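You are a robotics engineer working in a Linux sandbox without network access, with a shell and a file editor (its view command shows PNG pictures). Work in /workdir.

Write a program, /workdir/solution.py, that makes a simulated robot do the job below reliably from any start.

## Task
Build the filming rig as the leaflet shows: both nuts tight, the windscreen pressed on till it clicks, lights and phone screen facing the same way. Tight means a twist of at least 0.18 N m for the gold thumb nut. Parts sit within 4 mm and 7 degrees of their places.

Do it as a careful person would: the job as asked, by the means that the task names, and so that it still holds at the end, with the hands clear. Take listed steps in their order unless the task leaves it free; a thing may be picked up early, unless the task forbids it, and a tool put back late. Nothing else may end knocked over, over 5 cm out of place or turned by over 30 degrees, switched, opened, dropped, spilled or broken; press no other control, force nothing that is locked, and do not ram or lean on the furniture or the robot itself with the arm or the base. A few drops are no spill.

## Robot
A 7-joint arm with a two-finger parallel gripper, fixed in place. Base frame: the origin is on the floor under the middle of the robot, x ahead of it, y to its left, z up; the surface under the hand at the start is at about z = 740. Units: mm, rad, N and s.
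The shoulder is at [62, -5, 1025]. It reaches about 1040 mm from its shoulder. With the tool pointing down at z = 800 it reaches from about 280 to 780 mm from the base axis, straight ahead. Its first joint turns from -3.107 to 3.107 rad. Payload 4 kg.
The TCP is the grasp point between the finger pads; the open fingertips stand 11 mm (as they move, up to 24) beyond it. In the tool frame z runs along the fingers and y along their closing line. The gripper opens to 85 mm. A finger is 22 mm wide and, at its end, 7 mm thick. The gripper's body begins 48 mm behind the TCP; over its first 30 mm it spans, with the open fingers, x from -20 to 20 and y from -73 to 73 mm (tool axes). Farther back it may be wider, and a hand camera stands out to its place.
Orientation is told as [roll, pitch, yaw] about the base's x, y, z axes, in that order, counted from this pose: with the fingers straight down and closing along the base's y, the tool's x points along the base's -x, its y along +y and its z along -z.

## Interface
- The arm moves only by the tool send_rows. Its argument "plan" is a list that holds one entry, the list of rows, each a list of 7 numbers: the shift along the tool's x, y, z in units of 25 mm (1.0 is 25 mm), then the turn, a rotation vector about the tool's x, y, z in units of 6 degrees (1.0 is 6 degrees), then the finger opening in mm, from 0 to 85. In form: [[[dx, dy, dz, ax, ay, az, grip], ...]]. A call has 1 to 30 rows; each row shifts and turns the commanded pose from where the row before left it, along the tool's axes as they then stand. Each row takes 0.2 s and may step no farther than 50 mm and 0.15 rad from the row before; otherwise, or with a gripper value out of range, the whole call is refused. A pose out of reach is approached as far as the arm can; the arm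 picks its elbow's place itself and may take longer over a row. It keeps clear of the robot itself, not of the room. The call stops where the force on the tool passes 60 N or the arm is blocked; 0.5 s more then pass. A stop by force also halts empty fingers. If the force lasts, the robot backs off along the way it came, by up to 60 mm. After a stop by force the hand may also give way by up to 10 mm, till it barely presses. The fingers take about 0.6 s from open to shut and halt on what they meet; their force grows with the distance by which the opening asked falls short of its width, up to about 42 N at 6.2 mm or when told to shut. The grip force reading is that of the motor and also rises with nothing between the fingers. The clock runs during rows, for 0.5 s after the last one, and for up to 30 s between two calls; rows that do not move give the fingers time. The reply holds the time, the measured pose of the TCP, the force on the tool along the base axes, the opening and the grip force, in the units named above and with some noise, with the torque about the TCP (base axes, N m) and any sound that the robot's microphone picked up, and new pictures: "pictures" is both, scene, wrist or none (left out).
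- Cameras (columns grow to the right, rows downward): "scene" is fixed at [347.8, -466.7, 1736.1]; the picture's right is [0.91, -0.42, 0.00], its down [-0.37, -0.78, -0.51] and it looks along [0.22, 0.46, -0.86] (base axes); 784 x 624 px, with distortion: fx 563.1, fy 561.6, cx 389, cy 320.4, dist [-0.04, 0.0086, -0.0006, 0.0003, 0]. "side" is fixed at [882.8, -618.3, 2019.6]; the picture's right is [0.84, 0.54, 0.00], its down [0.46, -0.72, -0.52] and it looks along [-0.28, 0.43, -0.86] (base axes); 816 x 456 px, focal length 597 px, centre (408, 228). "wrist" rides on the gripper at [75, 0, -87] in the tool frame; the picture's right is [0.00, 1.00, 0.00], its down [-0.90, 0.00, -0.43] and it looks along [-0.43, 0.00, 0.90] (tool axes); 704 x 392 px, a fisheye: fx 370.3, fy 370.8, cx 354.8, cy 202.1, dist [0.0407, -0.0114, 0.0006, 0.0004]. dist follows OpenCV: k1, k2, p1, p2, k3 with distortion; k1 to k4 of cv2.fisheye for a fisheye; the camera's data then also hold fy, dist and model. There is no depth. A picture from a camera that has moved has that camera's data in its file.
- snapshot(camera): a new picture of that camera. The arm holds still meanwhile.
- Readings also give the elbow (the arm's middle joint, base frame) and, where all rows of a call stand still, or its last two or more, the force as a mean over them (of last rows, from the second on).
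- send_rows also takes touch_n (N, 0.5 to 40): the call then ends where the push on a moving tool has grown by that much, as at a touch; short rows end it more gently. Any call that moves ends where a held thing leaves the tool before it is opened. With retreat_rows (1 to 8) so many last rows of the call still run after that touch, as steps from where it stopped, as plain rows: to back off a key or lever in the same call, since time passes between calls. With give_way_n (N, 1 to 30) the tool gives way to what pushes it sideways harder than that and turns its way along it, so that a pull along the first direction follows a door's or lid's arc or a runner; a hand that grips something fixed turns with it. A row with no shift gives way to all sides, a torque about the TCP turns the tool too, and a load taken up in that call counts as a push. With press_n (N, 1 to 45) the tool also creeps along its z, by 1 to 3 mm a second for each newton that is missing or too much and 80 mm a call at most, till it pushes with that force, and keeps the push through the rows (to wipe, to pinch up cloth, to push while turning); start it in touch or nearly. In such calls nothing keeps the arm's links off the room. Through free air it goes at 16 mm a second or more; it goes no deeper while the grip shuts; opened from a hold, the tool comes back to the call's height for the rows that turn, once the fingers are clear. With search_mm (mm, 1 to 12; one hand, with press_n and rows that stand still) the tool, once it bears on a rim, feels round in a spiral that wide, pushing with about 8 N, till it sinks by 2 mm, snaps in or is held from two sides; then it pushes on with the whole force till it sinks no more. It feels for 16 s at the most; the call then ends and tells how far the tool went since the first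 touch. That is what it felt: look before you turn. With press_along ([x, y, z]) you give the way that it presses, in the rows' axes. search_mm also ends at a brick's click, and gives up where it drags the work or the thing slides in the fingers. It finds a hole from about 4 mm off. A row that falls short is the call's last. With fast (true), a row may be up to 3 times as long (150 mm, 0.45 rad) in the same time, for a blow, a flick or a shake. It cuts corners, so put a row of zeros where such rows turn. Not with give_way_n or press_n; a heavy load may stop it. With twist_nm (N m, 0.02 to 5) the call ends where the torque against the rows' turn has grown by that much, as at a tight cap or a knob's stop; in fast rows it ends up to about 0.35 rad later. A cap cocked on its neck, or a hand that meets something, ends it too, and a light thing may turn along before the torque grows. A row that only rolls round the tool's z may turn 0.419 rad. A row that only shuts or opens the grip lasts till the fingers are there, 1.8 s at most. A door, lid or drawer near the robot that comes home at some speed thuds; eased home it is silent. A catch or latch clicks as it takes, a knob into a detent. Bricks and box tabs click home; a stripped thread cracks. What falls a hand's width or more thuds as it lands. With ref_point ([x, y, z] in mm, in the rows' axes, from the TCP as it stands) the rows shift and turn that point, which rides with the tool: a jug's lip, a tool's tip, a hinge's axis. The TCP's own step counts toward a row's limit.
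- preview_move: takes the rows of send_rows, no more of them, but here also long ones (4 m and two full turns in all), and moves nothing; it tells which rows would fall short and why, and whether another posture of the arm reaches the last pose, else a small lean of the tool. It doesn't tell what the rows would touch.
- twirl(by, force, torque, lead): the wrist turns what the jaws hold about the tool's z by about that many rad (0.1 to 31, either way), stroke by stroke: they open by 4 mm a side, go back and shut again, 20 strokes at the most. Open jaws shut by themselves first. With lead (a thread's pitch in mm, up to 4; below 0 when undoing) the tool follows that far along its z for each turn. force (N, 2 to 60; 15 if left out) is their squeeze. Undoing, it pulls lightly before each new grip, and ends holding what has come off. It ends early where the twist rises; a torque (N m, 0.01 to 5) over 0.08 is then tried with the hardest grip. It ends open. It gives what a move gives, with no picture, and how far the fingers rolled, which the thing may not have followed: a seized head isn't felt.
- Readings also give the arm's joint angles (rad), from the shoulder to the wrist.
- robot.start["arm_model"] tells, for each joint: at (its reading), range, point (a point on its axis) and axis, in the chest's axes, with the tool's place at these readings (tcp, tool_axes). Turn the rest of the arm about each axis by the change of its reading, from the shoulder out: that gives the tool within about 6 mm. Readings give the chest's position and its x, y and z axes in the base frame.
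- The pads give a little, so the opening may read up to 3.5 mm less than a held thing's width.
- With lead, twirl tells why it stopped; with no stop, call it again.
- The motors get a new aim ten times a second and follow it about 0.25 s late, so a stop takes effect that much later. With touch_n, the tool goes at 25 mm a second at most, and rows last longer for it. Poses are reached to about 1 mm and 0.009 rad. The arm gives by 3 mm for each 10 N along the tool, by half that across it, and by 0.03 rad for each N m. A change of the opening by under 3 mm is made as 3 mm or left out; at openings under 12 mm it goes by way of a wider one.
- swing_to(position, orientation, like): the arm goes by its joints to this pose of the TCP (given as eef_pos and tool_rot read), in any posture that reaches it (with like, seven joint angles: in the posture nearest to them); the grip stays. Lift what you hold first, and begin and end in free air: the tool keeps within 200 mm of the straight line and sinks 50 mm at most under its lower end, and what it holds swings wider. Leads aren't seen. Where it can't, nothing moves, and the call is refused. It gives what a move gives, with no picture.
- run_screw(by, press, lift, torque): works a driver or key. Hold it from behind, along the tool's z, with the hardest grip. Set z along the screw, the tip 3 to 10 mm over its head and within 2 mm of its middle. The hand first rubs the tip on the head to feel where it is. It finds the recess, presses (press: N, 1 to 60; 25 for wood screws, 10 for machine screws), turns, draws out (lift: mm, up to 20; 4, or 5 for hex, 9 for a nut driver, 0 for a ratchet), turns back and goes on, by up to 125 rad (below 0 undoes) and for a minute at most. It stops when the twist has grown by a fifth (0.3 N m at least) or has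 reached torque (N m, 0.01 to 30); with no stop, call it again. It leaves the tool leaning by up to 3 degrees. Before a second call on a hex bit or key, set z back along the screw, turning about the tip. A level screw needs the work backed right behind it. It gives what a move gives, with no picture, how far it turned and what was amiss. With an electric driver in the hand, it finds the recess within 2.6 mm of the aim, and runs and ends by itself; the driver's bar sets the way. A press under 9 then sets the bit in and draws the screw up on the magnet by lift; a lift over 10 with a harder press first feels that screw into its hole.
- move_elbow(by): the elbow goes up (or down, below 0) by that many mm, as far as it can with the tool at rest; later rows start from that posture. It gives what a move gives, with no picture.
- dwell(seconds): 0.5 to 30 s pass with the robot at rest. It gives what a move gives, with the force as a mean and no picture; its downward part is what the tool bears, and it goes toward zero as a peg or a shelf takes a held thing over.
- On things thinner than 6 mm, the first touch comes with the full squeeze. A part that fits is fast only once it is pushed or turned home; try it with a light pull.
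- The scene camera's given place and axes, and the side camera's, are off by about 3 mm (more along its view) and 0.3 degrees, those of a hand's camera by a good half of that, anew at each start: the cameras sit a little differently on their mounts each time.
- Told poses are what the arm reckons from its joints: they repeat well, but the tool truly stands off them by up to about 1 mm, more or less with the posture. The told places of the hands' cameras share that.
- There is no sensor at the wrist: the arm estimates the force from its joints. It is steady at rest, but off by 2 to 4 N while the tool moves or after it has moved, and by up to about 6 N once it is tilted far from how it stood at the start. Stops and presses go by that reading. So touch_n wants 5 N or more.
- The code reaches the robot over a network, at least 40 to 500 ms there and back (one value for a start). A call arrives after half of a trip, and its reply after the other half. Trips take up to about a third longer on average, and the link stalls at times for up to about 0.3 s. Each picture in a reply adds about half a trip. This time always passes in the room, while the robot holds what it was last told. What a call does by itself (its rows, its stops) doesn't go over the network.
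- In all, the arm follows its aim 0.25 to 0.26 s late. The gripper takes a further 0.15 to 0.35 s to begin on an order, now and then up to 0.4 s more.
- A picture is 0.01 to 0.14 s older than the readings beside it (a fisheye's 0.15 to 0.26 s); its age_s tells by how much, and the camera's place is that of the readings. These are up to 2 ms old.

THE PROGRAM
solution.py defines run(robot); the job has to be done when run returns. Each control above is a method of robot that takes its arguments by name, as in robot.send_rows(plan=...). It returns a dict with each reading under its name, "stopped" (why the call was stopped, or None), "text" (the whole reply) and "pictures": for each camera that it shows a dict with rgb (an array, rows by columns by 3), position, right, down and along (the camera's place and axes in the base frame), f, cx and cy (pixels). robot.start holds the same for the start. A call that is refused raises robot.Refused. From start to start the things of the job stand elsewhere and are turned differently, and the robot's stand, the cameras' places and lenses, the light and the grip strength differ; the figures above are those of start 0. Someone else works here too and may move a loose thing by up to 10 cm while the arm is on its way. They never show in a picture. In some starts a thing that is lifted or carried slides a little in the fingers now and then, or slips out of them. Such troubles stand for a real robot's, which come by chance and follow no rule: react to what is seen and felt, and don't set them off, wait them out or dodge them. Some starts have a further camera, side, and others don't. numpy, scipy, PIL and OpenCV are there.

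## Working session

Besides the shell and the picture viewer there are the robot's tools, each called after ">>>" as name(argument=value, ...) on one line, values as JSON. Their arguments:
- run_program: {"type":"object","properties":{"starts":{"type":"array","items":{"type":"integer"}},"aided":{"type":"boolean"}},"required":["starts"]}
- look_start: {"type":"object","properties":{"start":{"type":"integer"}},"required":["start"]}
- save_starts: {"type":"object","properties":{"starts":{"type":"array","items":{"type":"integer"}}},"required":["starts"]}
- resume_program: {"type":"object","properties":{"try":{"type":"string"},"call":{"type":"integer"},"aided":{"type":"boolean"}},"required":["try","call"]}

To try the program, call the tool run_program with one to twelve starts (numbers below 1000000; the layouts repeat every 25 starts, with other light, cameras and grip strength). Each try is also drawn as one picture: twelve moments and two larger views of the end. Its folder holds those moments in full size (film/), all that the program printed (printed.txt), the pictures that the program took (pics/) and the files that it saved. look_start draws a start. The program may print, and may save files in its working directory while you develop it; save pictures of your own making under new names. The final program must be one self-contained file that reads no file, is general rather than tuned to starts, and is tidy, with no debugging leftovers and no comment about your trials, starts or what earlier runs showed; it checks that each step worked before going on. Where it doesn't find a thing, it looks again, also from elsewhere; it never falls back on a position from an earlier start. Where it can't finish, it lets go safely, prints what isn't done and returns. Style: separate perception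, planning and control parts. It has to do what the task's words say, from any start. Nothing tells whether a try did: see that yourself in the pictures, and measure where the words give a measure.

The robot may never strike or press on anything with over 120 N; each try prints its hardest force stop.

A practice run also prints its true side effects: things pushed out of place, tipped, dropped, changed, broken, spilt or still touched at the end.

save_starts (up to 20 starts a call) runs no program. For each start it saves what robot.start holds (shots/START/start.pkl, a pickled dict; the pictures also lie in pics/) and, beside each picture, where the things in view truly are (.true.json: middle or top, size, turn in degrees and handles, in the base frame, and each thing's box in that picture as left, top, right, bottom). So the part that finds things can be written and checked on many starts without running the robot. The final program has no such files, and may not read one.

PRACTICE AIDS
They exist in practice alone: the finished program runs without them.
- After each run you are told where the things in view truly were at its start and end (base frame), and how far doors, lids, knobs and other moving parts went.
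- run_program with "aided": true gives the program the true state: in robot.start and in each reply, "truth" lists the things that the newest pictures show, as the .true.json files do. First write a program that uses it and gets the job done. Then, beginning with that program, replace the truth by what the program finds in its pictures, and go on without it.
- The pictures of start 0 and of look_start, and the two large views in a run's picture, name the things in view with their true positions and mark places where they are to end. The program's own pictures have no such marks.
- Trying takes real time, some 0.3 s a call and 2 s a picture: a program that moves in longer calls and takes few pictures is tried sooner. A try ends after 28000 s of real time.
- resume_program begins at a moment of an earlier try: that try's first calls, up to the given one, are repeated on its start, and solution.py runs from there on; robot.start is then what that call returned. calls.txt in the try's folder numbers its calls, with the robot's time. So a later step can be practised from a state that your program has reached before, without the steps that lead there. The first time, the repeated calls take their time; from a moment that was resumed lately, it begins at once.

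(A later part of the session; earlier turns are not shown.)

```bash
cd /workdir; cat src/00_head.py src/10_geometry.py src/20_parts.py
```

```text
"""Builds the filming rig of the leaflet."""
import copy
import functools
import itertools
import math
from dataclasses import dataclass, field, replace

import cv2
import numpy as np
from scipy.linalg import block_diag
from scipy.spatial.transform import Rotation

# =====================================================================================
# Geometry: poses (4 x 4 matrices, mm) and solid shapes
# =====================================================================================

X, Y, Z = np.eye(3)
DEG = math.pi / 180


def norm(v):
    return np.sqrt((np.asarray(v, float) ** 2).sum(-1))


def unit(v):
    v = np.asarray(v, float)
    return v / np.maximum(norm(v), 1e-12)[..., None]


def turn(rotvec):
    return cv2.Rodrigues(np.asarray(rotvec, float))[0]


def rotvec_of(rot):
    return Rotation.from_matrix(rot).as_rotvec()


def pose(pos=(0, 0, 0), rot=None):
    out = np.eye(4)
    out[:3, 3] = pos
    if rot is not None:
        out[:3, :3] = rot
    return out


def inv(frame):
    return pose(-frame[:3, :3].T @ frame[:3, 3], frame[:3, :3].T)


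def apply(frame, points):
    return np.asarray(points, float) @ frame[:3, :3].T + frame[:3, 3]


def shifted(frame, by):
    return pose(frame[:3, 3] + by, frame[:3, :3])


def turned_about(frame, rotvec, pivot):
    rot = turn(rotvec)
    return pose(pivot - rot @ pivot, rot) @ frame


def swing_between(a, b):
    """The shortest rotation vector that takes direction a to direction b."""
    axis = np.cross(a, b)
    if norm(axis) < 1e-9:
        axis = 1e-12 * np.cross(a, X if abs(a[0]) < 0.9 else Y)
    return axis / norm(axis) * math.atan2(norm(axis), np.dot(a, b))


def angle_between(a, b):
    return math.acos(np.clip((np.trace(a[:3, :3].T @ b[:3, :3]) - 1) / 2, -1, 1))


def tilt_of(frame, axis=Z):
    return math.acos(np.clip(frame[:3, 2] @ axis, -1, 1))


def heading(angle):
    return np.array([math.cos(angle), math.sin(angle), 0.0])


def spread(lo, hi, step):
    """The middles of equal cells, about `step` long, that fill lo..hi."""
    count = max(1, int((hi - lo) / step + 0.687))
    return lo + (np.arange(count) + 0.5) * (hi - lo) / count


def outline(half_x, half_y, corner, step):
    """Points on a rounded rectangle in the xy plane, with their outward normals."""
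    points, normals = [], []
    for quarter in range(4):
        out, along = heading(quarter * math.pi / 2), heading((quarter + 1) * math.pi / 2)
        far, wide = (half_x, half_y) if quarter % 2 == 0 else (half_y, half_x)
        if wide - corner > 0.4:
            for s in spread(corner - wide, wide - corner, step):
                points.append(out * far + along * s)
                normals.append(out)
        if corner > 0.9:
            hub = out * (far - corner) + along * (wide - corner)
            for a in spread(0, math.pi / 2, min(step / corner, 0.6)):
                normals.append(out * math.cos(a) + along * math.sin(a))
                points.append(hub + corner * normals[-1])
    return np.array(points), np.array(normals)


HALF_TURN = np.diag([-1.0, -1.0, 1.0, 1.0])
AXIS_FRAMES = {'z': np.eye(3), 'y': np.array([X, -Z, Y]).T, 'x': np.array([Y, Z, X]).T}
SLABS = np.array([X, Y, Z, unit(X + Y), unit(X - Y)])


class Solids:
    """A set of prisms with rounded rectangular sections."""

    def __init__(self, centre=(), rot=(), half=(), corner=()):
        self.centre = np.asarray(centre, float).reshape(-1, 3)
        self.rot = np.asarray(rot, float).reshape(-1, 3, 3)
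        self.half = np.asarray(half, float).reshape(-1, 3)
        self.corner = np.asarray(corner, float).reshape(-1)

    def __len__(self):
        return len(self.corner)

    def __getitem__(self, which):
        return Solids(self.centre[which], self.rot[which], self.half[which], self.corner[which])

    @staticmethod
    def union(sets):
        sets = [Solids(), *sets]
        return Solids(*(np.concatenate([getattr(s, k) for s in sets]) for k in ('centre', 'rot', 'half', 'corner')))

    def moved(self, frame):
        return Solids(apply(frame, self.centre), frame[:3, :3] @ self.rot, self.half, self.corner)

    def local(self, points):
        flat = points @ self.rot.transpose(1, 0, 2).reshape(3, -1)
        return flat.reshape(len(points), len(self), 3) - np.einsum('mi,mij->mj', self.centre, self.rot)

    def distances(self, points):
        """Signed distance of each point (rows) from each prism (columns)."""
        q = np.abs(self.local(points)) - self.half
        a, b = q[..., 0] + self.corner, q[..., 1] + self.corner
        flat = np.hypot(np.maximum(a, 0), np.maximum(b, 0)) + np.minimum(np.maximum(a, b), 0) - self.corner
        return np.hypot(np.maximum(flat, 0), np.maximum(q[..., 2], 0)) + np.minimum(np.maximum(flat, q[..., 2]), 0)

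    def near(self, point, radius):
        return self[self.distances(np.asarray(point, float)[None])[0] < radius]

    def crossed(self, eye, points):
        """Whether the line from the eye to each point (rows) passes through each prism (columns)."""
        diagonal = (self.half[:, 0] + self.half[:, 1] - 2 * self.corner) / math.sqrt(2) + self.corner
        limit = np.column_stack([self.half, diagonal, diagonal]).astype(np.float32)
        start = (self.local(eye[None]) @ SLABS.T).astype(np.float32)
        way = (self.local(points) @ SLABS.T).astype(np.float32) - start
        way[np.abs(way) < 1e-6] = 1e-6
        middle, reach = -start / way, limit / np.abs(way)
        return np.maximum((middle - reach).max(2), 0) < np.minimum((middle + reach).min(2), 1)


class Shape:
    """A rigid thing: prisms for collisions and shadowing, and the lines that a camera sees on it."""

    def __init__(self, step, colour='any'):
        self.step, self.colour = step, colour
        self.solids = Solids()
        self.colours = []
        self.lines = np.zeros((0, 12))     # point, two face normals, bevel, weight, prism
        self.barrels = np.zeros((0, 9))    # point on the axis, axis, radius, weight, prism

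    def prism(self, centre, size, axis='z', corner=0.0, bevel=0.0, colour=None, weight=1.0, rot=None):
        """Adds a prism; `size` is along the shape's axes, or along those of `rot`."""
        half = np.abs(AXIS_FRAMES[axis].T @ np.asarray(size, float)) / 2
        frame = pose(centre, AXIS_FRAMES[axis] if rot is None else rot @ AXIS_FRAMES[axis])
        index = len(self.solids)
        self.solids = Solids.union([self.solids, Solids(centre, frame[:3, :3], half, corner)])
        self.colours.append(colour or self.colour)
        if not weight:
            return self
        points, normals = outline(half[0], half[1], corner, self.step)
        for side in (1, -1):
            self._lines(frame, points + side * half[2] * Z, normals, side * Z, bevel, weight, index)
        along = spread(bevel - half[2], half[2] - bevel, self.step)[:, None] * Z
        if corner >= half[:2].max() - 1e-6:
            self._barrels(frame, along, corner, weight, index)
        else:
            for sx, sy in itertools.product((1, -1), repeat=2):
                self._lines(frame, along + half * (sx, sy, 0), sx * X, sy * Y, max(corner, bevel), weight, index)
        return self

    def box(self, xs, ys, zs, **style):
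        """A prism between the given limits; a single number stands for a width about zero."""
        spans = np.array([(-s / 2, s / 2) if np.isscalar(s) else s for s in (xs, ys, zs)], float)
        return self.prism(spans.mean(1), np.abs(spans[:, 1] - spans[:, 0]), **style)

    def rod(self, diameter, zs, x=0.0, y=0.0, **style):
        size = (diameter, diameter, zs[1] - zs[0])
        return self.prism((x, y, (zs[0] + zs[1]) / 2), size, corner=diameter / 2, **style)

    def mouth(self, centre, width, corner=0.0, facing=Z, depth=None, bevel=0.0, weight=1.0):
        """The rim of a hole in a face."""
        points, normals = outline(width / 2, (depth or width) / 2, corner, min(self.step, width / 4))
        self._lines(pose(centre, turn(swing_between(Z, facing))), points, -normals, Z, bevel, weight, -1)
        return self

    def hoop(self, centre, outer, inner, thickness, bevel, colour):
        """A ring about the y axis."""
        frame, middle = pose(centre, AXIS_FRAMES['y']), (outer + inner) / 4
        for a in spread(0, 2 * math.pi, math.pi / 8):
            rot = turn(a * Y)
            size = ((outer - inner) / 2 - 3, thickness - 1, 0.42 * middle)
            self.prism(centre + rot @ X * (middle - 0.3), size, corner=2, colour=colour, weight=0, rot=rot)
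        for (radius, out), side in itertools.product(((outer / 2, 1), (inner / 2, -1)), (1, -1)):
            points, normals = outline(radius, radius, radius, self.step)
            self._lines(frame, points + side * thickness / 2 * Z, out * normals, side * Z, bevel, 1, -1)
        return self

    def _lines(self, frame, points, first, second, bevel, weight, index):
        normals = [np.broadcast_to(n @ frame[:3, :3].T, points.shape) for n in (first, second)]
        rest = np.tile((bevel, weight, index), (len(points), 1))
        self.lines = np.vstack([self.lines, np.hstack([apply(frame, points), *normals, rest])])

    def _barrels(self, frame, points, radius, weight, index):
        rest = np.tile((*frame[:3, 2], radius, weight, index), (len(points), 1))
        self.barrels = np.vstack([self.barrels, np.hstack([apply(frame, points), rest])])

    def all_contours(self, eye):
        """Each line sample as seen from the eye: point, direction, outward normal, weight (0: averted), prism."""
        point, first, second = self.lines[:, 0:3], self.lines[:, 3:6], self.lines[:, 6:9]
        bevel, weight, prism = self.lines[:, 9:].T
        hub = point - bevel[:, None] * (first + second)
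        sight = unit(eye - point)
        a, b = (sight * first).sum(1), (sight * second).sum(1)
        crease = (a > 0) & (b > 0)
        out = unit(np.where(crease[:, None], first + second, first * np.abs(b)[:, None] + second * np.abs(a)[:, None]))
        weight = weight * ((a > 0) | (b > 0)) * np.where(crease, np.clip(1 - bevel / 2.5, 0, 1), 1)
        axis, radius = self.barrels[:, 3:6], self.barrels[:, 6:7]
        sight = eye - self.barrels[:, :3]
        sight = sight - (sight * axis).sum(1)[:, None] * axis
        lean = np.minimum(radius / np.maximum(norm(sight), 1e-6)[:, None], 1)
        across = np.cross(axis, unit(sight)) * np.sqrt(1 - lean ** 2)
        flanks = [unit(sight) * lean + side * across for side in (1, -1)]
        flank_weight = self.barrels[:, 7] * (lean[:, 0] < 0.6)
        return (np.vstack([hub + bevel[:, None] * out] + [self.barrels[:, :3] + radius * f for f in flanks]),
                np.vstack([np.cross(first, second), axis, axis]), np.vstack([out] + flanks),
                np.concatenate([weight, flank_weight, flank_weight]),
                np.concatenate([prism, self.barrels[:, 8], self.barrels[:, 8]]).astype(int))

    def contours(self, eye):
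        """The line samples that the eye sees: points, directions, outward normals, weights and their numbers."""
        point, along, out, weight, prism = self.all_contours(eye)
        keep = np.flatnonzero(weight > 0)
        hit = self.solids.crossed(eye, point[keep] + 0.35 * out[keep])
        keep = keep[~(hit & (np.arange(len(self.solids)) != prism[keep, None])).any(1)]
        return point[keep], along[keep], out[keep], weight[keep], keep

    def skin(self, step):
        """Points all over the outer surface, with normals and the prism that each lies on."""
        found = []
        for i, (centre, rot, half, corner) in enumerate(
                zip(self.solids.centre, self.solids.rot, self.solids.half, self.solids.corner)):
            rim, normals = outline(half[0], half[1], corner, step)
            levels = np.linspace(-half[2], half[2], 2 + int(2 * half[2] / step))
            lid = np.array([(x, y, 0) for x in spread(-half[0], half[0], step) for y in spread(-half[1], half[1], step)])
            lid = lid[norm(np.maximum(np.abs(lid[:, :2]) - half[:2] + corner, 0)) <= corner]
            patches = [(rim + z * Z, normals) for z in levels]
            patches += [(lid + s * half[2] * Z, np.tile(s * Z, (len(lid), 1))) for s in (1, -1)]
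            found += [np.column_stack([p @ rot.T + centre, n @ rot.T, np.full(len(p), i)]) for p, n in patches]
        found = np.vstack(found)
        found = found[self.solids.distances(found[:, :3] + 0.3 * found[:, 3:6]).min(1) > 0]
        return found[:, :3], found[:, 3:6], found[:, 6].astype(int)


# =====================================================================================
# What is known beforehand: the hand, the parts and the leaflet's plan
# =====================================================================================

TABLE_Z = 740.0
SHOULDER = np.array([60.0, 0.0, 1025.0])
CAMERA_MOUNT = pose((75, 0, -87), turn(-0.4446 * Y) @ turn(math.pi / 2 * Z))
WIDEST = 85.0
PIXEL_MIDDLE = 0.5


def tip_reach(opening):
    """How far the fingertips stand beyond the TCP."""
    return math.sqrt(54.02 ** 2 - (opening / 2 - 6.82) ** 2) - 29.46


def finger_shape(opening):
    shape, tip, inner = Shape(3), tip_reach(opening), opening / 2
    for side in (1, -1):
        shape.box(22, (side * inner, side * (inner + 1.4)), (tip - 37.3, tip), weight=0.3)
        shape.box(22, (side * (inner + 1.4), side * (inner + 7)), (tip - 37.3, tip))
        shape.box(16, (side * (inner + 7.1), side * (inner + 14)), (tip - 45, tip - 7), weight=0)
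        shape.box(40, (side * (inner + 2), side * (inner + 19)), (tip - 58, tip - 38), weight=0)
        shape.box(28, (side * (inner + 17), side * (inner + 33)), (tip - 58, tip - 41), axis='x', corner=6, weight=0)
        for width, near, far in ((28, (inner + 25.5, tip - 50), (59, -65 - 0.26 * opening)),
                                 (40, (inner + 8, tip - 45), (13, -75))):
            near, far = (np.array([0, side * y, z]) for y, z in (near, far))
            shape.prism((near + far) / 2, (width, 15, norm(far - near) + 8), weight=0,
                        rot=turn(swing_between(Z, unit(near - far))))
    return shape.box(40, 136, (-95, -58), weight=0)


def wrist_shape():
    """The hand behind the fingers, with its camera."""
    shape = Shape(20).box(42, 88, (-95, -48), weight=0).rod(80, (-170, -95), weight=0).rod(100, (-350, -170), weight=0)
    shape.box((66, 100), 34, (-116, -81), weight=0).box((30, 70), 34, (-122, -92), weight=0)
    return shape.box((30, 82), 92, (-162, -132), weight=0).box((-58, -30), 36, (-122, -78), weight=0)


@dataclass
class Hold:
    """A way to take a part: the fingers close along `axis` (None: any way across z) on the spot."""
    axis: np.ndarray
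    width: float
    spot: tuple
    depths: tuple          # how far the fingertips may go beyond the spot, best first
    cost: float = 0.0


@dataclass(eq=False)
class Kind:
    """A sort of thing. Its frame has z up and the front toward -y when it sits in the rig."""
    name: str
    shape: Shape
    turns: int = 1                                   # it looks the same so many times in a turn about z; 0: round
    downs: tuple = (-Z,)                             # its directions that may point down when it lies on the table
    holds: tuple = ()
    faces: dict = field(default_factory=dict)        # colours of the front (-1) and back (1), if they differ

    def __post_init__(self):
        corners = self.shape.skin(25)[0]
        self.middle, self.size = (corners.max(0) + corners.min(0)) / 2, np.ptp(corners, axis=0)
        self.radius = norm(corners - self.middle).max()
        self.skin, self.normals, prisms = self.shape.skin(max(4.0, self.radius / 14))
        self.paint = np.array([self.shape.colours[i] for i in prisms], dtype='U8')
        for side, colour in self.faces.items():
            self.paint[self.normals[:, 1] * side > 0.95] = colour

    @property
    def stands(self):
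        """Whether the first of its ways to rest on the table is about upright."""
        return bool(unit(self.downs[0])[2] < -0.8)

    def resting(self, down, place=(0, 0), yaw=0.0):
        """Its pose when it lies on the table with its middle over the place."""
        rot = turn(yaw * Z) @ turn(swing_between(unit(down), -Z))
        x, y, _ = rot @ self.middle
        return pose((place[0] - x, place[1] - y, TABLE_Z - (self.skin @ rot[2]).min()), rot)


@dataclass(eq=False)
class Thing:
    kind: Kind
    frame: np.ndarray
    seat: object = None    # set once it is part of the rig

    @property
    def middle(self):
        return apply(self.frame, self.kind.middle)

    @property
    def solids(self):
        return self.kind.shape.solids.moved(self.frame)


def pegged(colour, neck_top):
    shape = Shape(3, colour).box(12, 12, (-15, 1), bevel=1).box(20, 20, (0, 3.7), bevel=0.5)
    return shape.rod(12, (3.7, neck_top))


def base_shape():
    shape = Shape(5, 'grey').box(200, 110, (2, PLATE_TOP), corner=20, bevel=1)
    for side in (1, -1):
        shape.rod(20, (PLATE_TOP, POST_TOP), x=side * POST_X, bevel=0.5, colour='copper', weight=2)
        shape.rod(8, (POST_TOP, STUD_TOP - 3), x=side * POST_X).rod(6, (STUD_TOP - 3, STUD_TOP), x=side * POST_X)
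        shape.box((side * 45.6, side * 48.6), 53.4, (PLATE_TOP, BAY_TOP))
        for flank in (1, -1):
            shape.box((side * 16, side * 48.6), (flank * 23.7, flank * 26.7), (PLATE_TOP, BAY_TOP))
    return shape


def bar_shape():
    shape = Shape(6, 'pink').box(390, 30, (0, BAR_TOP), corner=8.4, bevel=0.5)
    for x in (0, 118, -118, 178, -178):
        shape.mouth((x, 0, BAR_TOP), 12.1)
    for x in (POST_X, -POST_X):
        shape.mouth((x, 0, BAR_TOP), 8.4, 4.2)
    return shape


def cradle_shape():
    shape = pegged('blue', 18).box(77, 18, (18, 22), bevel=0.3)
    for side in (1, -1):
        shape.box((side * 34.5, side * 38.5), 18, (18, 52), bevel=0.3)
        for flank in (1, -1):
            shape.box((side * 22.5, side * 38.5), (flank * 4.9, flank * 9), (18, 48), weight=0.5)
            shape.box((side * 22.5, side * 38.5), (flank * 7.4, flank * 9), (48, 52), weight=0.7)
    return shape


def fill_light_shape():
    shape = pegged('grey', 16).box(62, (-4.3, 8.8), (16, 66), bevel=1).box(62, (-11.6, -4.3), (16, 20), bevel=0.3)
    for side in (1, -1):
        shape.box((side * 22.5, side * 31), (-11.6, -8.8), (16, 60))
        shape.box((side * 27.5, side * 31), (-11.6, -4.3), (16, 60), weight=0.5)
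    return shape.mouth((0, -4.4, 42), 51, 0, -Y, depth=39)


def mount_shape():
    shape = pegged('red', 11.6).rod(32, (11.6, 46), bevel=0.3).mouth((0, 0, 46), 26.5, 13.25)
    shape.box(10, (-32.5, -14), (12, 19.5), bevel=0.3).box(15, (-47.5, -32.5), (12, 27.7), bevel=0.3)
    return shape.mouth((0, -40, 27.7), 6.4)


def pop_shield_shape():
    shape = Shape(3, 'dark').box(6, 6, (-14, 1), bevel=0.5).box(12, 12, (0, 2.5), bevel=0.3).rod(5.3, (2.5, 50))
    shape.prism((0, 0, 76), (54, 6, 54), 'y', 27, 1)
    for side in (1, -1):
        shape.mouth((0, 3 * side, 76), 45.8, 22.9, side * Y, weight=0.4)
    return shape


def peg_block_shape():
    shape = Shape(6, 'wood').box(310, 60, (0, 22), corner=5, bevel=0.5)
    for x in (-50, 8, 70):
        shape.mouth((x, 0, 22), 12.4)
    return shape


def leaflet_shape():
    lean = turn(-35 * DEG * X)
    shape = Shape(12).box(420, (-96, -95), (0, 1)).box(416, (-90, 96), (0, 1), weight=0)
    for side in (1, -1):
        shape.prism((side * 209.5, -37.5, 82), (1, 1, 200), rot=lean)
    shape.prism((0, 0, 133.5), (416, 1, 320), rot=lean, weight=0)
    return shape.prism((0, -75.5, 27.6), (414, 3, 58), rot=lean, colour='paper', weight=0)


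PLATE_TOP, BAY_TOP, POST_X, POST_TOP, STUD_TOP, BAR_TOP = 14.0, 22.0, 70.0, 66.0, 91.0, 16.0

TABLE = Kind('table', Shape(25, 'grey').box(1200, 800, (0, 0.2)), 2)
LEAFLET = Kind('leaflet', leaflet_shape())
PEG_BLOCK = Kind('peg block', peg_block_shape())
SLOTTED_BLOCK = Kind('slotted block', Shape(5, 'wood').box(162, 52, (0, 24), bevel=0.5), 2)
BASE = Kind('base', base_shape(), 2)
BATTERY = Kind('battery', Shape(4, 'white').box(90, 46, (0, 24), corner=4.5, bevel=4), 2, (-Z, Y),
               (Hold(Y, 46, (0, 0, 13), (7, 3, 0)), Hold(Z, 24, (0, 0, 12), (10, 4), 3)))
BAR = Kind('bar', bar_shape(), 2, (-Z,), (Hold(Y, 30, (0, 0, 8), (6, 4, 2, 0)),))
NUT = Kind('thumb nut', Shape(2.5, 'gold').rod(28, (0, 15), bevel=1.5).mouth((0, 0, 0), 9, 4.5, -Z), 0, (-Z, Z, X),
           (Hold(None, 28, (0, 0, 8), (5.5, 3.5)),))
RING_LIGHT = Kind('ring light', pegged('dark', 17).hoop(81 * Z, 130, 86, 18.4, 4.3, 'grey'), 1, (Y, -Y),
                  (Hold(Y, 18.4, (0, 0, 135), (14,)), Hold(X, 22, (54, 0, 81), (8, 3, -1), 3),
                   Hold(X, 22, (-54, 0, 81), (8, 3, -1), 3)), {-1: 'white', 1: 'dark'})
CRADLE = Kind('phone cradle', cradle_shape(), 2, (-Z, Y + 0.02 * Z, Z, X, X - Z),
              (Hold(X, 77, (0, 0, 37), (12, 6, 2, -1)), Hold(Y, 18, (30, 0, 38), (10, 4), 2),
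               Hold(Y, 18, (-30, 0, 38), (10, 4), 2)))
FILL_LIGHT = Kind('fill light', fill_light_shape(), 1, (-Z, -Y, Y + 0.02 * Z, X, -X, Z),
                  (Hold(X, 62, (0, 0, 54), (5, 2, -1)), Hold(X, 62, (0, 0, 42), (8, 2, -1)),
                   Hold(Y, 13.1, (0, 2.25, 50), (10, 4), 1), Hold(Y, 20.4, (26, -1.4, 48), (12,), 1.5),
                   Hold(Y, 20.4, (-26, -1.4, 48), (12,), 1.5)))
MOUNT = Kind('microphone mount', mount_shape(), 1, ((0, -0.53, -0.85), (1, -0.2, 0), (-1, -0.2, 0), Z, -Z),
             (Hold(X, 32, (0, 0, 32), (12, 7, 2)), Hold(Y, 32, (0, 0, 38), (8, 4, 0), 2)))
FILTER = Kind('light filter', Shape(3, 'yellow').box(54, 3, (0, 45), axis='y', corner=1)
              .box(23.5, 3, (38, 68), axis='y', corner=5), 2, (Y,),
              (Hold(Y, 3, (0, 0, 59), (8, 5, 2)), Hold(X, 23.5, (0, 0, 58), (6, 0, -4, -7), 4)))
MICROPHONE = Kind('microphone', Shape(3, 'any').rod(21.6, (0, 72)).rod(21.6, (72, 102), bevel=3.5, colour='dusk'), 0,
                  (-Z, X), (Hold(None, 21.6, (0, 0, 85), (12, 6, 1)),))
PHONE = Kind('phone', Shape(4, 'purple').box(68, 9, (0, 136), axis='y', corner=9, bevel=2)
             .mouth((0, -4.5, 68), 62.4, 6, -Y, depth=127), 1, (Y, -Y),
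             (Hold(X, 68, (0, 0, 116), (14,)), Hold(Y, 9, (0, 0, 118), (14,), 0.5),
              Hold(X, 68, (0, 0, 80), (2, -1, -4), 3)), {-1: 'screen'})
POP_SHIELD = Kind('pop shield', pop_shield_shape(), 2, (Y + 0.03 * Z,),
                  (Hold(Y, 6, (0, 0, 88), (12, 6)), Hold(X, 54, (0, 0, 76), (8, 1, -2, -5.5), 3)))
WINDSCREEN = Kind('windscreen', Shape(3, 'orange').rod(40, (0, 40), bevel=6).mouth((0, 0, 0), 22, 11, -Z), 0,
                  (-Z, Z, X), (Hold(None, 40, (0, 0, 24), (12, 8, 3)),))

# Where the blocks keep parts: the part, the block, and the place in the block's frame.
STORES = [(kind, PEG_BLOCK, (x, 0, 22)) for kind in (RING_LIGHT, POP_SHIELD) for x in (135, -135)]
STORES += [(kind, SLOTTED_BLOCK, (side * x, 0, 6))
           for kind, x in ((PHONE, 61), (FILTER, -9), (MICROPHONE, -55)) for side in (1, -1)]


@dataclass(eq=False)
class Seat:
    """One step of the leaflet: where a part goes in its host's frame, and how deep it enters there."""
    kind: Kind
    host: Kind
    place: tuple
    entry: float


MIC_FOOT, WINDSCREEN_FOOT = 15.0, 72.0
SEATS = [
    Seat(BATTERY, BASE, (0, 0, PLATE_TOP), BAY_TOP - PLATE_TOP),
    Seat(BAR, BASE, (0, 0, POST_TOP), STUD_TOP - POST_TOP),
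    Seat(NUT, BAR, (POST_X, 0, BAR_TOP), STUD_TOP - POST_TOP - BAR_TOP),
    Seat(NUT, BAR, (-POST_X, 0, BAR_TOP), STUD_TOP - POST_TOP - BAR_TOP),
    Seat(MOUNT, BAR, (118, 0, BAR_TOP), 15),
    Seat(FILL_LIGHT, BAR, (178, 0, BAR_TOP), 15),
    Seat(CRADLE, BAR, (0, 0, BAR_TOP), 15),
    Seat(RING_LIGHT, BAR, (-178, 0, BAR_TOP), 15),
    Seat(MICROPHONE, MOUNT, (0, 0, MIC_FOOT), 46 - MIC_FOOT),
    Seat(PHONE, CRADLE, (0, 0, 22), 30),
    Seat(FILTER, FILL_LIGHT, (0, -6.4, 20), 46),
    Seat(POP_SHIELD, MOUNT, (0, -40, 27.7), 14),
    Seat(WINDSCREEN, MICROPHONE, (0, 0, WINDSCREEN_FOOT), 102 - WINDSCREEN_FOOT),
]
```

```bash
cd /workdir; cat src/30_camera.py src/40_finding.py
```

```text
# =====================================================================================
# Perception: pictures, and fitting the shapes' lines to their edges
# =====================================================================================

# Hue and its leeway in degrees, range of saturation, range of brightness against the table's.
COLOURS = {
    'pink': (330, 32, (0.08, 0.9), (0, 9)), 'blue': (215, 22, (0.3, 2), (0, 9)), 'red': (2, 15, (0.4, 2), (0, 9)),
    'yellow': (52, 16, (0.3, 2), (0, 9)), 'orange': (26, 17, (0.5, 2), (0, 9)), 'purple': (268, 25, (0.2, 2), (0, 9)),
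    'wood': (33, 16, (0.13, 0.9), (0, 9)), 'copper': (15, 25, (0.12, 2), (0, 9)), 'gold': (46, 18, (0.13, 2), (0, 9)),
    'white': (0, 999, (-1, 0.2), (0.9, 9)), 'paper': (0, 999, (-1, 0.3), (0.9, 9)), 'grey': (0, 999, (-1, 0.25), (-1, 9)),
    'dark': (0, 999, (-1, 2), (-1, 0.65)), 'dusk': (0, 999, (-1, 0.35), (-1, 0.9)),
    'screen': (88, 160, (-1, 2), (-1, 0.7)), 'any': (0, 999, (-1, 2), (-1, 9)),
}


def camera_frame(picture):
    u, _, vt = np.linalg.svd(np.array([picture[k] for k in ('right', 'down', 'along')], float).T)
    return pose(picture['position'], u @ vt)


class View:
    """One picture with its camera; a picture of the hand camera also knows where the hand stood."""

    def __init__(self, picture, tool=None, opening=None, load=None):
        self.rgb = np.ascontiguousarray(picture['rgb'], np.uint8)
        self.told = camera_frame(picture)
        self.frame = self.told
        self.focal = np.array([picture['f'], picture.get('fy', picture['f'])], float)
        self.middle = np.array([picture['cx'], picture['cy']], float) - PIXEL_MIDDLE
        self.dist = np.array(picture.get('dist', np.zeros(5)), float)
        self.fisheye = picture.get('model') == 'fisheye'
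        self.size = np.array(self.rgb.shape[1::-1])
        self.tool, self.opening, self.load = tool, opening, load or Solids()
        self.cache = {}

    @property
    def eye(self):
        return self.frame[:3, 3]

    def correct(self, mount_error):
        self.frame = self.told @ mount_error
        self.cache.pop('hand', None)

    def from_hand(self):
        """The same picture with the tool frame as its world, and the hand's load not masked out."""
        view = copy.copy(self)
        view.frame, view.tool, view.load, view.cache = inv(self.tool) @ self.frame, np.eye(4), Solids(), {}
        return view

    def project(self, points):
        q = (np.asarray(points, float) - self.eye) @ self.frame[:3, :3]
        k = self.dist
        if self.fisheye:
            radius = np.maximum(np.hypot(q[..., 0], q[..., 1]), 1e-9)
            angle = np.minimum(np.arctan2(radius, q[..., 2]), 1.5)
            s = angle ** 2
            flat = q[..., :2] * (angle * (1 + s * (k[0] + s * (k[1] + s * (k[2] + s * k[3])))) / radius)[..., None]
        else:
            flat = np.clip(q[..., :2] / np.maximum(q[..., 2:], 1e-3), -2, 2)
            x, y = flat[..., 0], flat[..., 1]
            s = x * x + y * y
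            gain = 1 + s * (k[0] + s * (k[1] + s * k[4]))
            flat = np.stack([x * gain + 2 * k[2] * x * y + k[3] * (s + 2 * x * x),
                             y * gain + k[2] * (s + 2 * y * y) + 2 * k[3] * x * y], -1)
        return flat * self.focal + self.middle

    def rays(self, pixels):
        flat = ((np.asarray(pixels, float) - self.middle) / self.focal).reshape(-1, 1, 2)
        undistort = cv2.fisheye.undistortPoints if self.fisheye else cv2.undistortPoints
        flat = undistort(flat, np.eye(3), self.dist).reshape(-1, 2)
        return unit(np.column_stack([flat, np.ones(len(flat))])) @ self.frame[:3, :3].T

    def on_level(self, pixels, z):
        rays = self.rays(pixels)
        return self.eye + rays * ((z - self.eye[2]) / np.minimum(rays[:, 2:], -1e-3))

    def inside(self, pixels, border=3):
        return ((pixels >= border) & (pixels <= self.size - 1 - border)).all(-1)

    def flow(self, points):
        """The points' pixels, and the pixels' derivatives (n x 2 x 3) by the points."""
        pixels = self.project(points[:, None] + np.vstack([np.zeros(3), 0.01 * np.eye(3)]))
        return pixels[:, 0], (pixels[:, 1:] - pixels[:, :1]).transpose(0, 2, 1) / 0.01

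    def shows(self, points, others=None):
        """Which points are in the picture and hidden neither by the hand nor by the other solids."""
        pixels = self.project(points)
        seen = self.inside(pixels)
        if self.tool is not None:
            seen &= lookup(self.hand_mask(), pixels) == 0
        if others is not None and len(others) and seen.any():
            seen[seen] = ~others.crossed(self.eye, points[seen]).any(1)
        return seen

    def silhouette(self, solids, grow=0):
        mask = np.zeros(self.rgb.shape[:2], np.uint8)
        signs = np.array(list(itertools.product((-1, 0, 1), repeat=3)))
        for centre, rot, half, corner in zip(solids.centre, solids.rot, solids.half, solids.corner):
            cut = 0.6 * corner
            points = np.vstack([signs * (half - cut * X), signs * (half - cut * Y)]) @ rot.T + centre
            points = points[(points - self.eye) @ self.frame[:3, 2] > 5]
            if len(points) > 2:
                cv2.fillConvexPoly(mask, cv2.convexHull(np.rint(self.project(points)).astype(np.int32)), 1)
        return cv2.dilate(mask, disc(grow)) if grow else mask

    def hand_mask(self):
        if 'hand' not in self.cache:
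            self.cache['hand'] = (self.silhouette(finger_shape(self.opening).solids.moved(self.tool), 5)
                                  | self.silhouette(self.load.moved(self.tool), 4))
        return self.cache['hand']

    def tones(self):
        """Lightness and two colour differences, lightly smoothed."""
        if 'tones' not in self.cache:
            r, g, b = cv2.GaussianBlur(self.rgb.astype(np.float32), (0, 0), 0.6).transpose(2, 0, 1)
            self.cache['tones'] = np.dstack([(r + 2 * g + b) / 4, 0.6 * (r - g), 0.6 * ((r + g) / 2 - b)])
        return self.cache['tones']

    def likeness(self, colour):
        """How much each pixel looks like the colour (0..1), with the grey table as the reference."""
        if 'hsv' not in self.cache:
            rgb = cv2.GaussianBlur(self.rgb.astype(np.float32), (0, 0), 0.8) + 4
            some = rgb[::4, ::4][self.hand_mask()[::4, ::4] == 0]
            plain = some[(np.ptp(some, axis=1) < 0.2 * some.max(1)) & (some.max(1) > 50)]
            grey = np.median(plain, axis=0) if len(plain) > 200 else np.full(3, 150, np.float32)
            self.cache['hsv'] = cv2.cvtColor(rgb / grey, cv2.COLOR_RGB2HSV)
            self.cache['glare'] = np.clip((np.median(rgb, axis=2) - 235) / 25, 0, 0.6)
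        if colour not in self.cache:
            hue, saturation, value = self.cache['hsv'].transpose(2, 0, 1)
            middle, width, (pale, rich), (dim, bright) = COLOURS[colour]
            terms = [(width - np.abs((hue - middle + 180) % 360 - 180)) / 8, (saturation - pale) / 0.08,
                     (rich - saturation) / 0.08, (value - dim) / 0.25, (bright - value) / 0.25]
            floor = self.cache['glare'] if bright > 1 else 0
            self.cache[colour] = np.clip(np.minimum.reduce(terms) + 0.5, floor, 1).astype(np.float16)
        return self.cache[colour]

    def edges_across(self, pixels, normals, reach):
        """Strength of the edges on a line through each pixel; gives the offsets and a row of strengths each."""
        offsets = np.arange(-reach - 1.5, reach + 1.6, 0.5)
        along = normals[:, ::-1] * (1, -1)
        grid = (pixels[:, None, None] + normals[:, None, None] * offsets[:, None]
                + along[:, None, None] * np.array([-2.0, -1, 0, 1, 2])[:, None, None]).astype(np.float32)
        tones = cv2.remap(self.tones(), grid.reshape(len(pixels), -1, 2), None, cv2.INTER_LINEAR,
                          borderMode=cv2.BORDER_REPLICATE).reshape(len(pixels), 5, -1, 3).mean(1)
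        return offsets[2:-2], norm(tones[:, 4:] + tones[:, 3:-1] - tones[:, 1:-3] - tones[:, :-4]) / 3


def disc(radius):
    return cv2.getStructuringElement(cv2.MORPH_ELLIPSE, (2 * radius + 1, 2 * radius + 1))


def lookup(image, pixels):
    index = np.rint(pixels).astype(int)
    return image[np.clip(index[..., 1], 0, image.shape[0] - 1), np.clip(index[..., 0], 0, image.shape[1] - 1)]


@dataclass
class Matches:
    """Line samples of a shape, paired with the picture's edges."""
    points: np.ndarray     # in the base frame
    slope: np.ndarray      # pixels across the line for each mm that the point moves
    gap: np.ndarray        # pixels from the line to the edge
    weight: np.ndarray     # of the line
    trust: np.ndarray      # 0..1, of the edge
    number: np.ndarray


def match_edges(view, shape, frame, reach, others=None, own_hand=False):
    """Looks up to `reach` pixels to both sides of each visible line for its edge."""
    points, along, _, weight, number = shape.contours(apply(inv(frame), view.eye))
    points, along = apply(frame, points), along @ frame[:3, :3].T
    keep = view.inside(view.project(points)) if own_hand else view.shows(points, others)
    keep &= norm(np.cross(unit(points - view.eye), along)) > 0.25
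    if keep.sum() < 4:
        return None
    points, along, weight, number = points[keep], along[keep], weight[keep], number[keep]
    pixels, flow = view.flow(points)
    run = np.einsum('nij,nj->ni', flow, along)
    normals = unit(run[:, ::-1] * (-1, 1))
    offsets, strength = view.edges_across(pixels, normals, reach)
    before, here, after = strength[:, :-2], strength[:, 1:-1], strength[:, 2:]
    trust = np.clip((here - 1.5) / 4, 0, 1) * (here >= before) * (here > after)
    best = (trust * here ** 0.3 * np.exp(-1.5 * (offsets[1:-1] / reach) ** 2)).argmax(1)
    rows = np.arange(len(best))
    before, here, after = before[rows, best], here[rows, best], after[rows, best]
    gap = offsets[1:-1][best] + np.clip(0.25 * (after - before) / np.maximum(2 * here - before - after, 1e-6), -0.5, 0.5)
    weight = weight * np.minimum(norm(run) * shape.step / 4, 1)
    return Matches(points, np.einsum('ni,nij->nj', normals, flow), gap, weight, trust[rows, best], number)


def twist_columns(matches, pivot):
    return np.hstack([matches.slope, np.cross(matches.points - pivot, matches.slope)])


def twisted(frame, twist, pivot):
    return shifted(turned_about(frame, twist[3:], pivot), twist[:3])


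def robust_step(columns, gap, weight, scale, stiffness, strain):
    """Least squares that discounts outliers, with springs (stiffness) that are already strained."""
    step = np.zeros(columns.shape[1])
    for softness in (2, 1.4, 1, 1):
        w = weight / (1 + ((gap - columns @ step) / (scale * softness)) ** 2) ** 2
        normal = columns.T @ (columns * w[:, None]) + stiffness
        step = np.linalg.solve(normal, columns.T @ (w * gap) - stiffness @ strain)
    return step, normal


def springs(shift, angle, rot=np.eye(3)):
    """Stiffness for a pose that may be off by these mm and radians along the axes of rot."""
    out = np.zeros((6, 6))
    out[:3, :3] = rot @ np.diag(np.broadcast_to(shift, 3) ** -2.0) @ rot.T
    out[3:, 3:] = rot @ np.diag(np.broadcast_to(angle, 3) ** -2.0) @ rot.T
    return out


@dataclass
class Fit:
    frame: np.ndarray
    score: float = 0.0      # share of the visible lines that lie on edges
    amount: float = 0.0     # how much line was visible
    normal: np.ndarray = None
    colour: float = 0.0     # share of the visible surface that has its colour


def rating(fit):
    return fit.score * fit.colour * fit.amount / (fit.amount + 6)


def fit_pose(shape, frame, views, stiffness, reaches=(6, 4, 2.5, 2), others=None, anchor=None, middle=None):
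    """Moves a shape until its lines lie on the edges of the views; springs tie its middle to the anchor pose."""
    middle = shape.solids.centre.mean(0) if middle is None else middle
    anchor = frame if anchor is None else anchor
    fit = Fit(frame)
    for reach in reaches:
        found = [m for m in (match_edges(v, shape, frame, reach, others) for v in views) if m]
        if not found:
            return Fit(frame)
        pivot = apply(frame, middle)
        columns = np.vstack([twist_columns(m, pivot) for m in found])
        gap, weight, trust = (np.concatenate([getattr(m, k) for m in found]) for k in ('gap', 'weight', 'trust'))
        strain = np.concatenate([pivot - apply(anchor, middle), rotvec_of(frame[:3, :3] @ anchor[:3, :3].T)])
        step, normal = robust_step(columns, gap, weight * trust, 0.4 * reach, stiffness, strain)
        frame = twisted(frame, step, pivot)
        hits = trust * np.exp(-0.5 * ((gap - columns @ step) / 0.8) ** 2)
        fit = Fit(frame, (weight * hits).sum() / weight.sum(), weight.sum(), normal)
    return fit



# =====================================================================================
# Perception: finding things
# =====================================================================================

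LYING = springs((30, 30, 0.4), (0.002, 0.002, 0.5))
LOOSE = springs(15, 0.3)
STORED = springs((3, 3, 0.6), (0.02, 0.02, 0.04))


class Field:
    """Views laid over one another on level planes: edges and colours add up in the plane where they truly lie."""

    def __init__(self, views, low, high, cell, known):
        self.views, self.low, self.cell = views, np.asarray(low[:2], float), cell
        self.shape = tuple(4 * np.ceil((high[:2] - self.low) / (4 * cell)).astype(int))
        self.usable, self.tones, self.levels = [], [], {}
        for view in views:
            usable = 1 - np.maximum(view.hand_mask(), view.silhouette(known, 1))
            self.usable.append(np.pad(usable[3:-3, 3:-3], 3))
            blur = 0.4 * cell * view.focal[0] / (view.eye[2] - TABLE_Z)
            self.tones.append(cv2.GaussianBlur(view.tones(), (0, 0), blur))

    def places(self, cells):
        return self.low + (np.asarray(cells) + 0.5) * self.cell

    def average(self, z, images, convert=lambda image: image):
        blocks = np.stack(np.meshgrid(*(np.arange(1.5, n, 4) for n in self.shape), indexing='ij'), -1)
        points = np.dstack([self.places(blocks), np.full(blocks.shape[:2], z)])
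        total, count = 0, 0.25
        for view, usable, image in zip(self.views, self.usable, images):
            steep = (view.eye[2] - z) / norm(points - view.eye)
            grid = cv2.resize(np.dstack([view.project(points), steep]).astype(np.float32), self.shape[::-1])
            pixels = np.ascontiguousarray(grid[..., :2])
            weight = cv2.remap(usable, pixels, None, cv2.INTER_NEAREST) * np.maximum(grid[..., 2], 0)
            flat = cv2.remap(image, pixels, None, cv2.INTER_LINEAR, borderMode=cv2.BORDER_REPLICATE)
            total, count = total + weight * convert(flat), count + weight
        return total / count

    def edges(self, z):
        if z not in self.levels:
            sharp = self.average(z, self.tones, edge_directions)
            soft = cv2.GaussianBlur(np.dstack([sharp.real, sharp.imag]).astype(np.float32), (3, 3), 0.7)
            self.levels[z] = soft.view(np.complex64).ravel()
        return self.levels[z]

    def colour(self, name, z):
        return self.average(z, [view.likeness(name).astype(np.float32) for view in self.views])


def edge_directions(tones):
    """Edges as complex numbers: the angle is twice that of the gradient, the size nears 1 for a clear edge."""
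    gradient = (cv2.Sobel(tones, -1, 0, 1) + 1j * cv2.Sobel(tones, -1, 1, 0)) / 8
    doubled = gradient[..., 0] ** 2 + gradient[..., 1] ** 2 + gradient[..., 2] ** 2
    return doubled / (np.abs(doubled) + 9)


def level_lines(kind, frame, count=90):
    """Samples of the nearly level lines that a thing shows from above: points, directions and weights."""
    eyes = [(TABLE_Z + 450) * Z + 200 * heading(a) for a in spread(0, 2 * math.pi, 1.3)]
    seen = [kind.shape.contours(apply(inv(frame), eye)) for eye in eyes]
    points, along, weight = (np.concatenate([s[i] for s in seen]) for i in (0, 1, 3))
    along = along @ frame[:3, :3].T
    weight = weight * (np.abs(along[:, 2]) < 0.85)
    bearing = np.rint(np.arctan2(along[:, 1], along[:, 0]) / (math.pi / 4)).astype(int) % 4
    weight /= np.sqrt(np.bincount(bearing, weight)[bearing] + 1)
    chosen = np.random.default_rng(0).choice(len(points), count, p=weight / weight.sum())
    return apply(frame, points[chosen]), along[chosen]


def top_patch(kind, frame):
    """The main colour that a thing shows from above, and samples of where it has it."""
    top = kind.normals @ frame[2, :3] > 0.5
    names, counts = np.unique(kind.paint[top], return_counts=True)
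    colour = names[(counts * (names != 'any')).argmax()]
    skin = apply(frame, kind.skin[top & (kind.paint == colour)])
    return colour, skin[np.random.default_rng(0).integers(len(skin), size=30)]


def lying_guesses(kind, down, plane, allowed, count):
    """The poses in which the thing's lines and colour, with this side down, agree best with the field."""
    frame = kind.resting(down)
    points, along = level_lines(kind, frame)
    levels = TABLE_Z + 2.5 * plane.cell * np.rint((points[:, 2] - TABLE_Z) / (2.5 * plane.cell))
    colour, patch = top_patch(kind, frame)
    tint = plane.colour(colour, patch[:, 2].mean())
    radius = int(norm(np.vstack([points, patch])[:, :2]).max() / plane.cell) + 2
    cells = np.mgrid[radius:plane.shape[0] - radius, radius:plane.shape[1] - radius].reshape(2, -1).T
    cells = cells[cells.sum(1) % 2 == 0]
    busy = np.abs(plane.edges(np.sort(levels)[len(levels) // 2])).reshape(plane.shape)
    for sign, reach in ((tint, radius // 2), (busy, radius)):
        cells = cells[cv2.dilate(sign, np.ones((2 * reach + 1,) * 2, np.uint8))[tuple(cells.T)] > 0.2]
    cells = cells[allowed(plane.places(cells))]
    if not len(cells):
        return []
    flat = cells @ (plane.shape[1], 1)
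    span = 2 * math.pi / (kind.turns or 1e3) if abs(unit(down)[2]) > 0.99 else 2 * math.pi
    yaws = spread(0, span, min(0.2, 1.7 / radius))
    scores = np.zeros((len(yaws), len(cells)), np.float32)
    for score, yaw in zip(scores, yaws):
        rot = turn(yaw * Z)[:2, :2]
        lines, spots = (np.rint(p[:, :2] @ rot.T / plane.cell).astype(int) @ (plane.shape[1], 1) for p in (points, patch))
        wanted = (-np.exp(-2j * (np.arctan2(along[:, 1], along[:, 0]) + yaw))).astype(np.complex64)
        for z in np.unique(levels):
            score += (wanted[levels == z] @ plane.edges(z).take(lines[levels == z, None] + flat)).real
        score *= tint.take(spots[:, None] + flat).mean(0) / len(points)
    guesses = []
    for _ in range(count):
        row, column = np.unravel_index(scores.argmax(), scores.shape)
        guesses.append((scores[row, column], kind.resting(down, plane.places(cells[column]), yaws[row])))
        apart = np.abs((yaws - yaws[row] + span / 2) % span - span / 2)
        scores[np.ix_(apart < 0.5, norm(cells - cells[column]) < max(4, 0.15 * radius))] = -1
    return guesses


def colour_agreement(kind, frame, views, others):
    """How well the visible surface has its colours (0..1); each colour counts about alike."""
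    found = {}
    pick = np.random.default_rng(0).permutation(len(kind.skin))[:500]
    skin, normals, paint = kind.skin[pick], kind.normals[pick], kind.paint[pick]
    for view in views:
        eye = apply(inv(frame), view.eye)
        seen = (unit(eye - skin) * normals).sum(1) > 0.25
        seen[seen] = view.shows(apply(frame, skin[seen]), others)
        if seen.any():
            seen[seen] = ~kind.shape.solids.crossed(eye, skin[seen] + 1.5 * normals[seen]).any(1)
        for colour in np.unique(paint[seen]):
            pixels = view.project(apply(frame, skin[seen & (paint == colour)]))
            found.setdefault(colour, []).extend(lookup(view.likeness(colour), pixels).astype(float))
    weights = [math.sqrt(len(values)) for values in found.values()]
    return float(np.average([np.mean(v) for v in found.values()], weights=weights)) if found else 0.0


def best_views(kind, frame, views, others, count):
    points = apply(frame, kind.skin[::max(1, len(kind.skin) // 25)])
    worth = [view.shows(points, others).mean() / norm(points.mean(0) - view.eye) for view in views]
    return [views[i] for i in np.argsort(worth)[::-1][:count] if worth[i] > 0]


def examine(kind, frame, views, others, stiffness, reaches=(6, 4, 2.5, 2), anchor=None, middle=None):
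    """Fits a thing from a guessed pose on, and rates the result by its edges and colours."""
    others = others.near(apply(frame, kind.middle), kind.radius + 150)
    views = best_views(kind, frame, views, others, 8 if kind.radius > 250 else 4)
    fit = fit_pose(kind.shape, frame, views, stiffness, reaches, others, anchor, middle)
    fit.colour = colour_agreement(kind, fit.frame, views, others)
    return fit


def polished(kind, fit, views, others, stiffness, nudge=4.0):
    """A line may have caught the edge beside its own: tries again from poses close by."""
    middle = apply(fit.frame, kind.middle)
    starts = [shifted(fit.frame, nudge * way) for way in (X, Y, -X, -Y)]
    starts += [turned_about(fit.frame, side * 1.5 * nudge / kind.radius * Z, middle) for side in (1, -1)]
    return max([fit] + [examine(kind, s, views, others, stiffness, (5, 4, 3, 2), fit.frame) for s in starts], key=rating)


def clashes(kind, frame, others):
    return len(others) > 0 and others.distances(apply(frame, kind.skin[::3])).min() < -4


def search(kind, plane, others, allowed, leaning=False):
    """The best fit of a thing that lies, or leans, somewhere in the field."""
    downs = kind.downs
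    if leaning:
        downs = [turn(swing_between(-Z, unit(d))) @ (0.3 * way - Z) for d in downs for way in (X, Y, -X, -Y)]
    guesses = [lying_guesses(kind, down, plane, allowed, 10) for down in downs]
    ranked = sorted(((score * 0.95 ** rank, frame) for some in guesses for rank, (score, frame) in enumerate(some)),
                    key=lambda guess: -guess[0])
    fits, stiffness = [], LOOSE if leaning else LYING
    for score, frame in ranked[:30 if leaning else 14]:
        if score > 0.35 * ranked[0][0]:
            reach = 2 * plane.cell * max(v.focal[0] / norm(v.eye - frame[:3, 3]) for v in plane.views)
            fit = examine(kind, frame, plane.views, others, stiffness, (max(reach, 5), max(reach / 2, 4), 3, 2, 2))
            if not clashes(kind, fit.frame, others):
                fits.append(fit)
    return polished(kind, max(fits, key=rating), plane.views, others, stiffness) if fits else Fit(np.eye(4))


def search_stores(kind, blocks, views, others):
    """The best fit of a part among the places where the blocks keep it."""
    yaws = np.arange(4 // (kind.turns or 4)) * math.pi / 2
    frames = [blocks[block] @ pose(place, turn(yaw * Z))
              for stored, block, place in STORES if stored is kind and block in blocks for yaw in yaws]
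    return max((examine(kind, frame, views, others, STORED) for frame in frames), key=rating, default=Fit(np.eye(4)))


def calibrate(views, things=()):
    """How the hand camera truly sits against its told place: the finger pads must be where the hand has them,
    and the things (which are refitted) must be at the same place in all views."""
    ties = [springs(2.0, 0.005)] + [springs((30, 30, 0.7), (0.0005, 0.0005, 0.5))] * len(things)
    strain = np.zeros((len(ties), 6))
    for reach in (4, 3, 2, 2) if things else (9, 6, 4, 3, 2):
        found = []
        for view in views:
            error = inv(view.told) @ view.frame
            strain[0] = *error[:3, 3], *rotvec_of(error[:3, :3])
            seen = [match_edges(view, finger_shape(view.opening), view.tool, reach, own_hand=True)]
            seen += [match_edges(view, thing.kind.shape, thing.frame, reach) for thing in things]
            for index, m in enumerate(seen):
                if m:
                    columns = np.zeros((len(m.gap), len(ties), 6))
                    columns[:, 0] = -(twist_columns(m, view.eye).reshape(-1, 3) @ view.frame[:3, :3]).reshape(-1, 6)
                    if index:
                        columns[:, index] = twist_columns(m, things[index - 1].frame[:3, 3])
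                    found.append((columns.reshape(len(m.gap), -1), m.gap, m.weight * m.trust * (1 if index else 0.2)))
        step = robust_step(*map(np.concatenate, zip(*found)), 0.4 * reach, block_diag(*ties), strain.ravel())[0]
        strain += step.reshape(-1, 6)
        for thing, twist in zip(things, step.reshape(-1, 6)[1:]):
            thing.frame = twisted(thing.frame, twist, thing.frame[:3, 3])
        for view in views:
            view.correct(pose(strain[0, :3], turn(strain[0, 3:])))
    return pose(strain[0, :3], turn(strain[0, 3:]))
```

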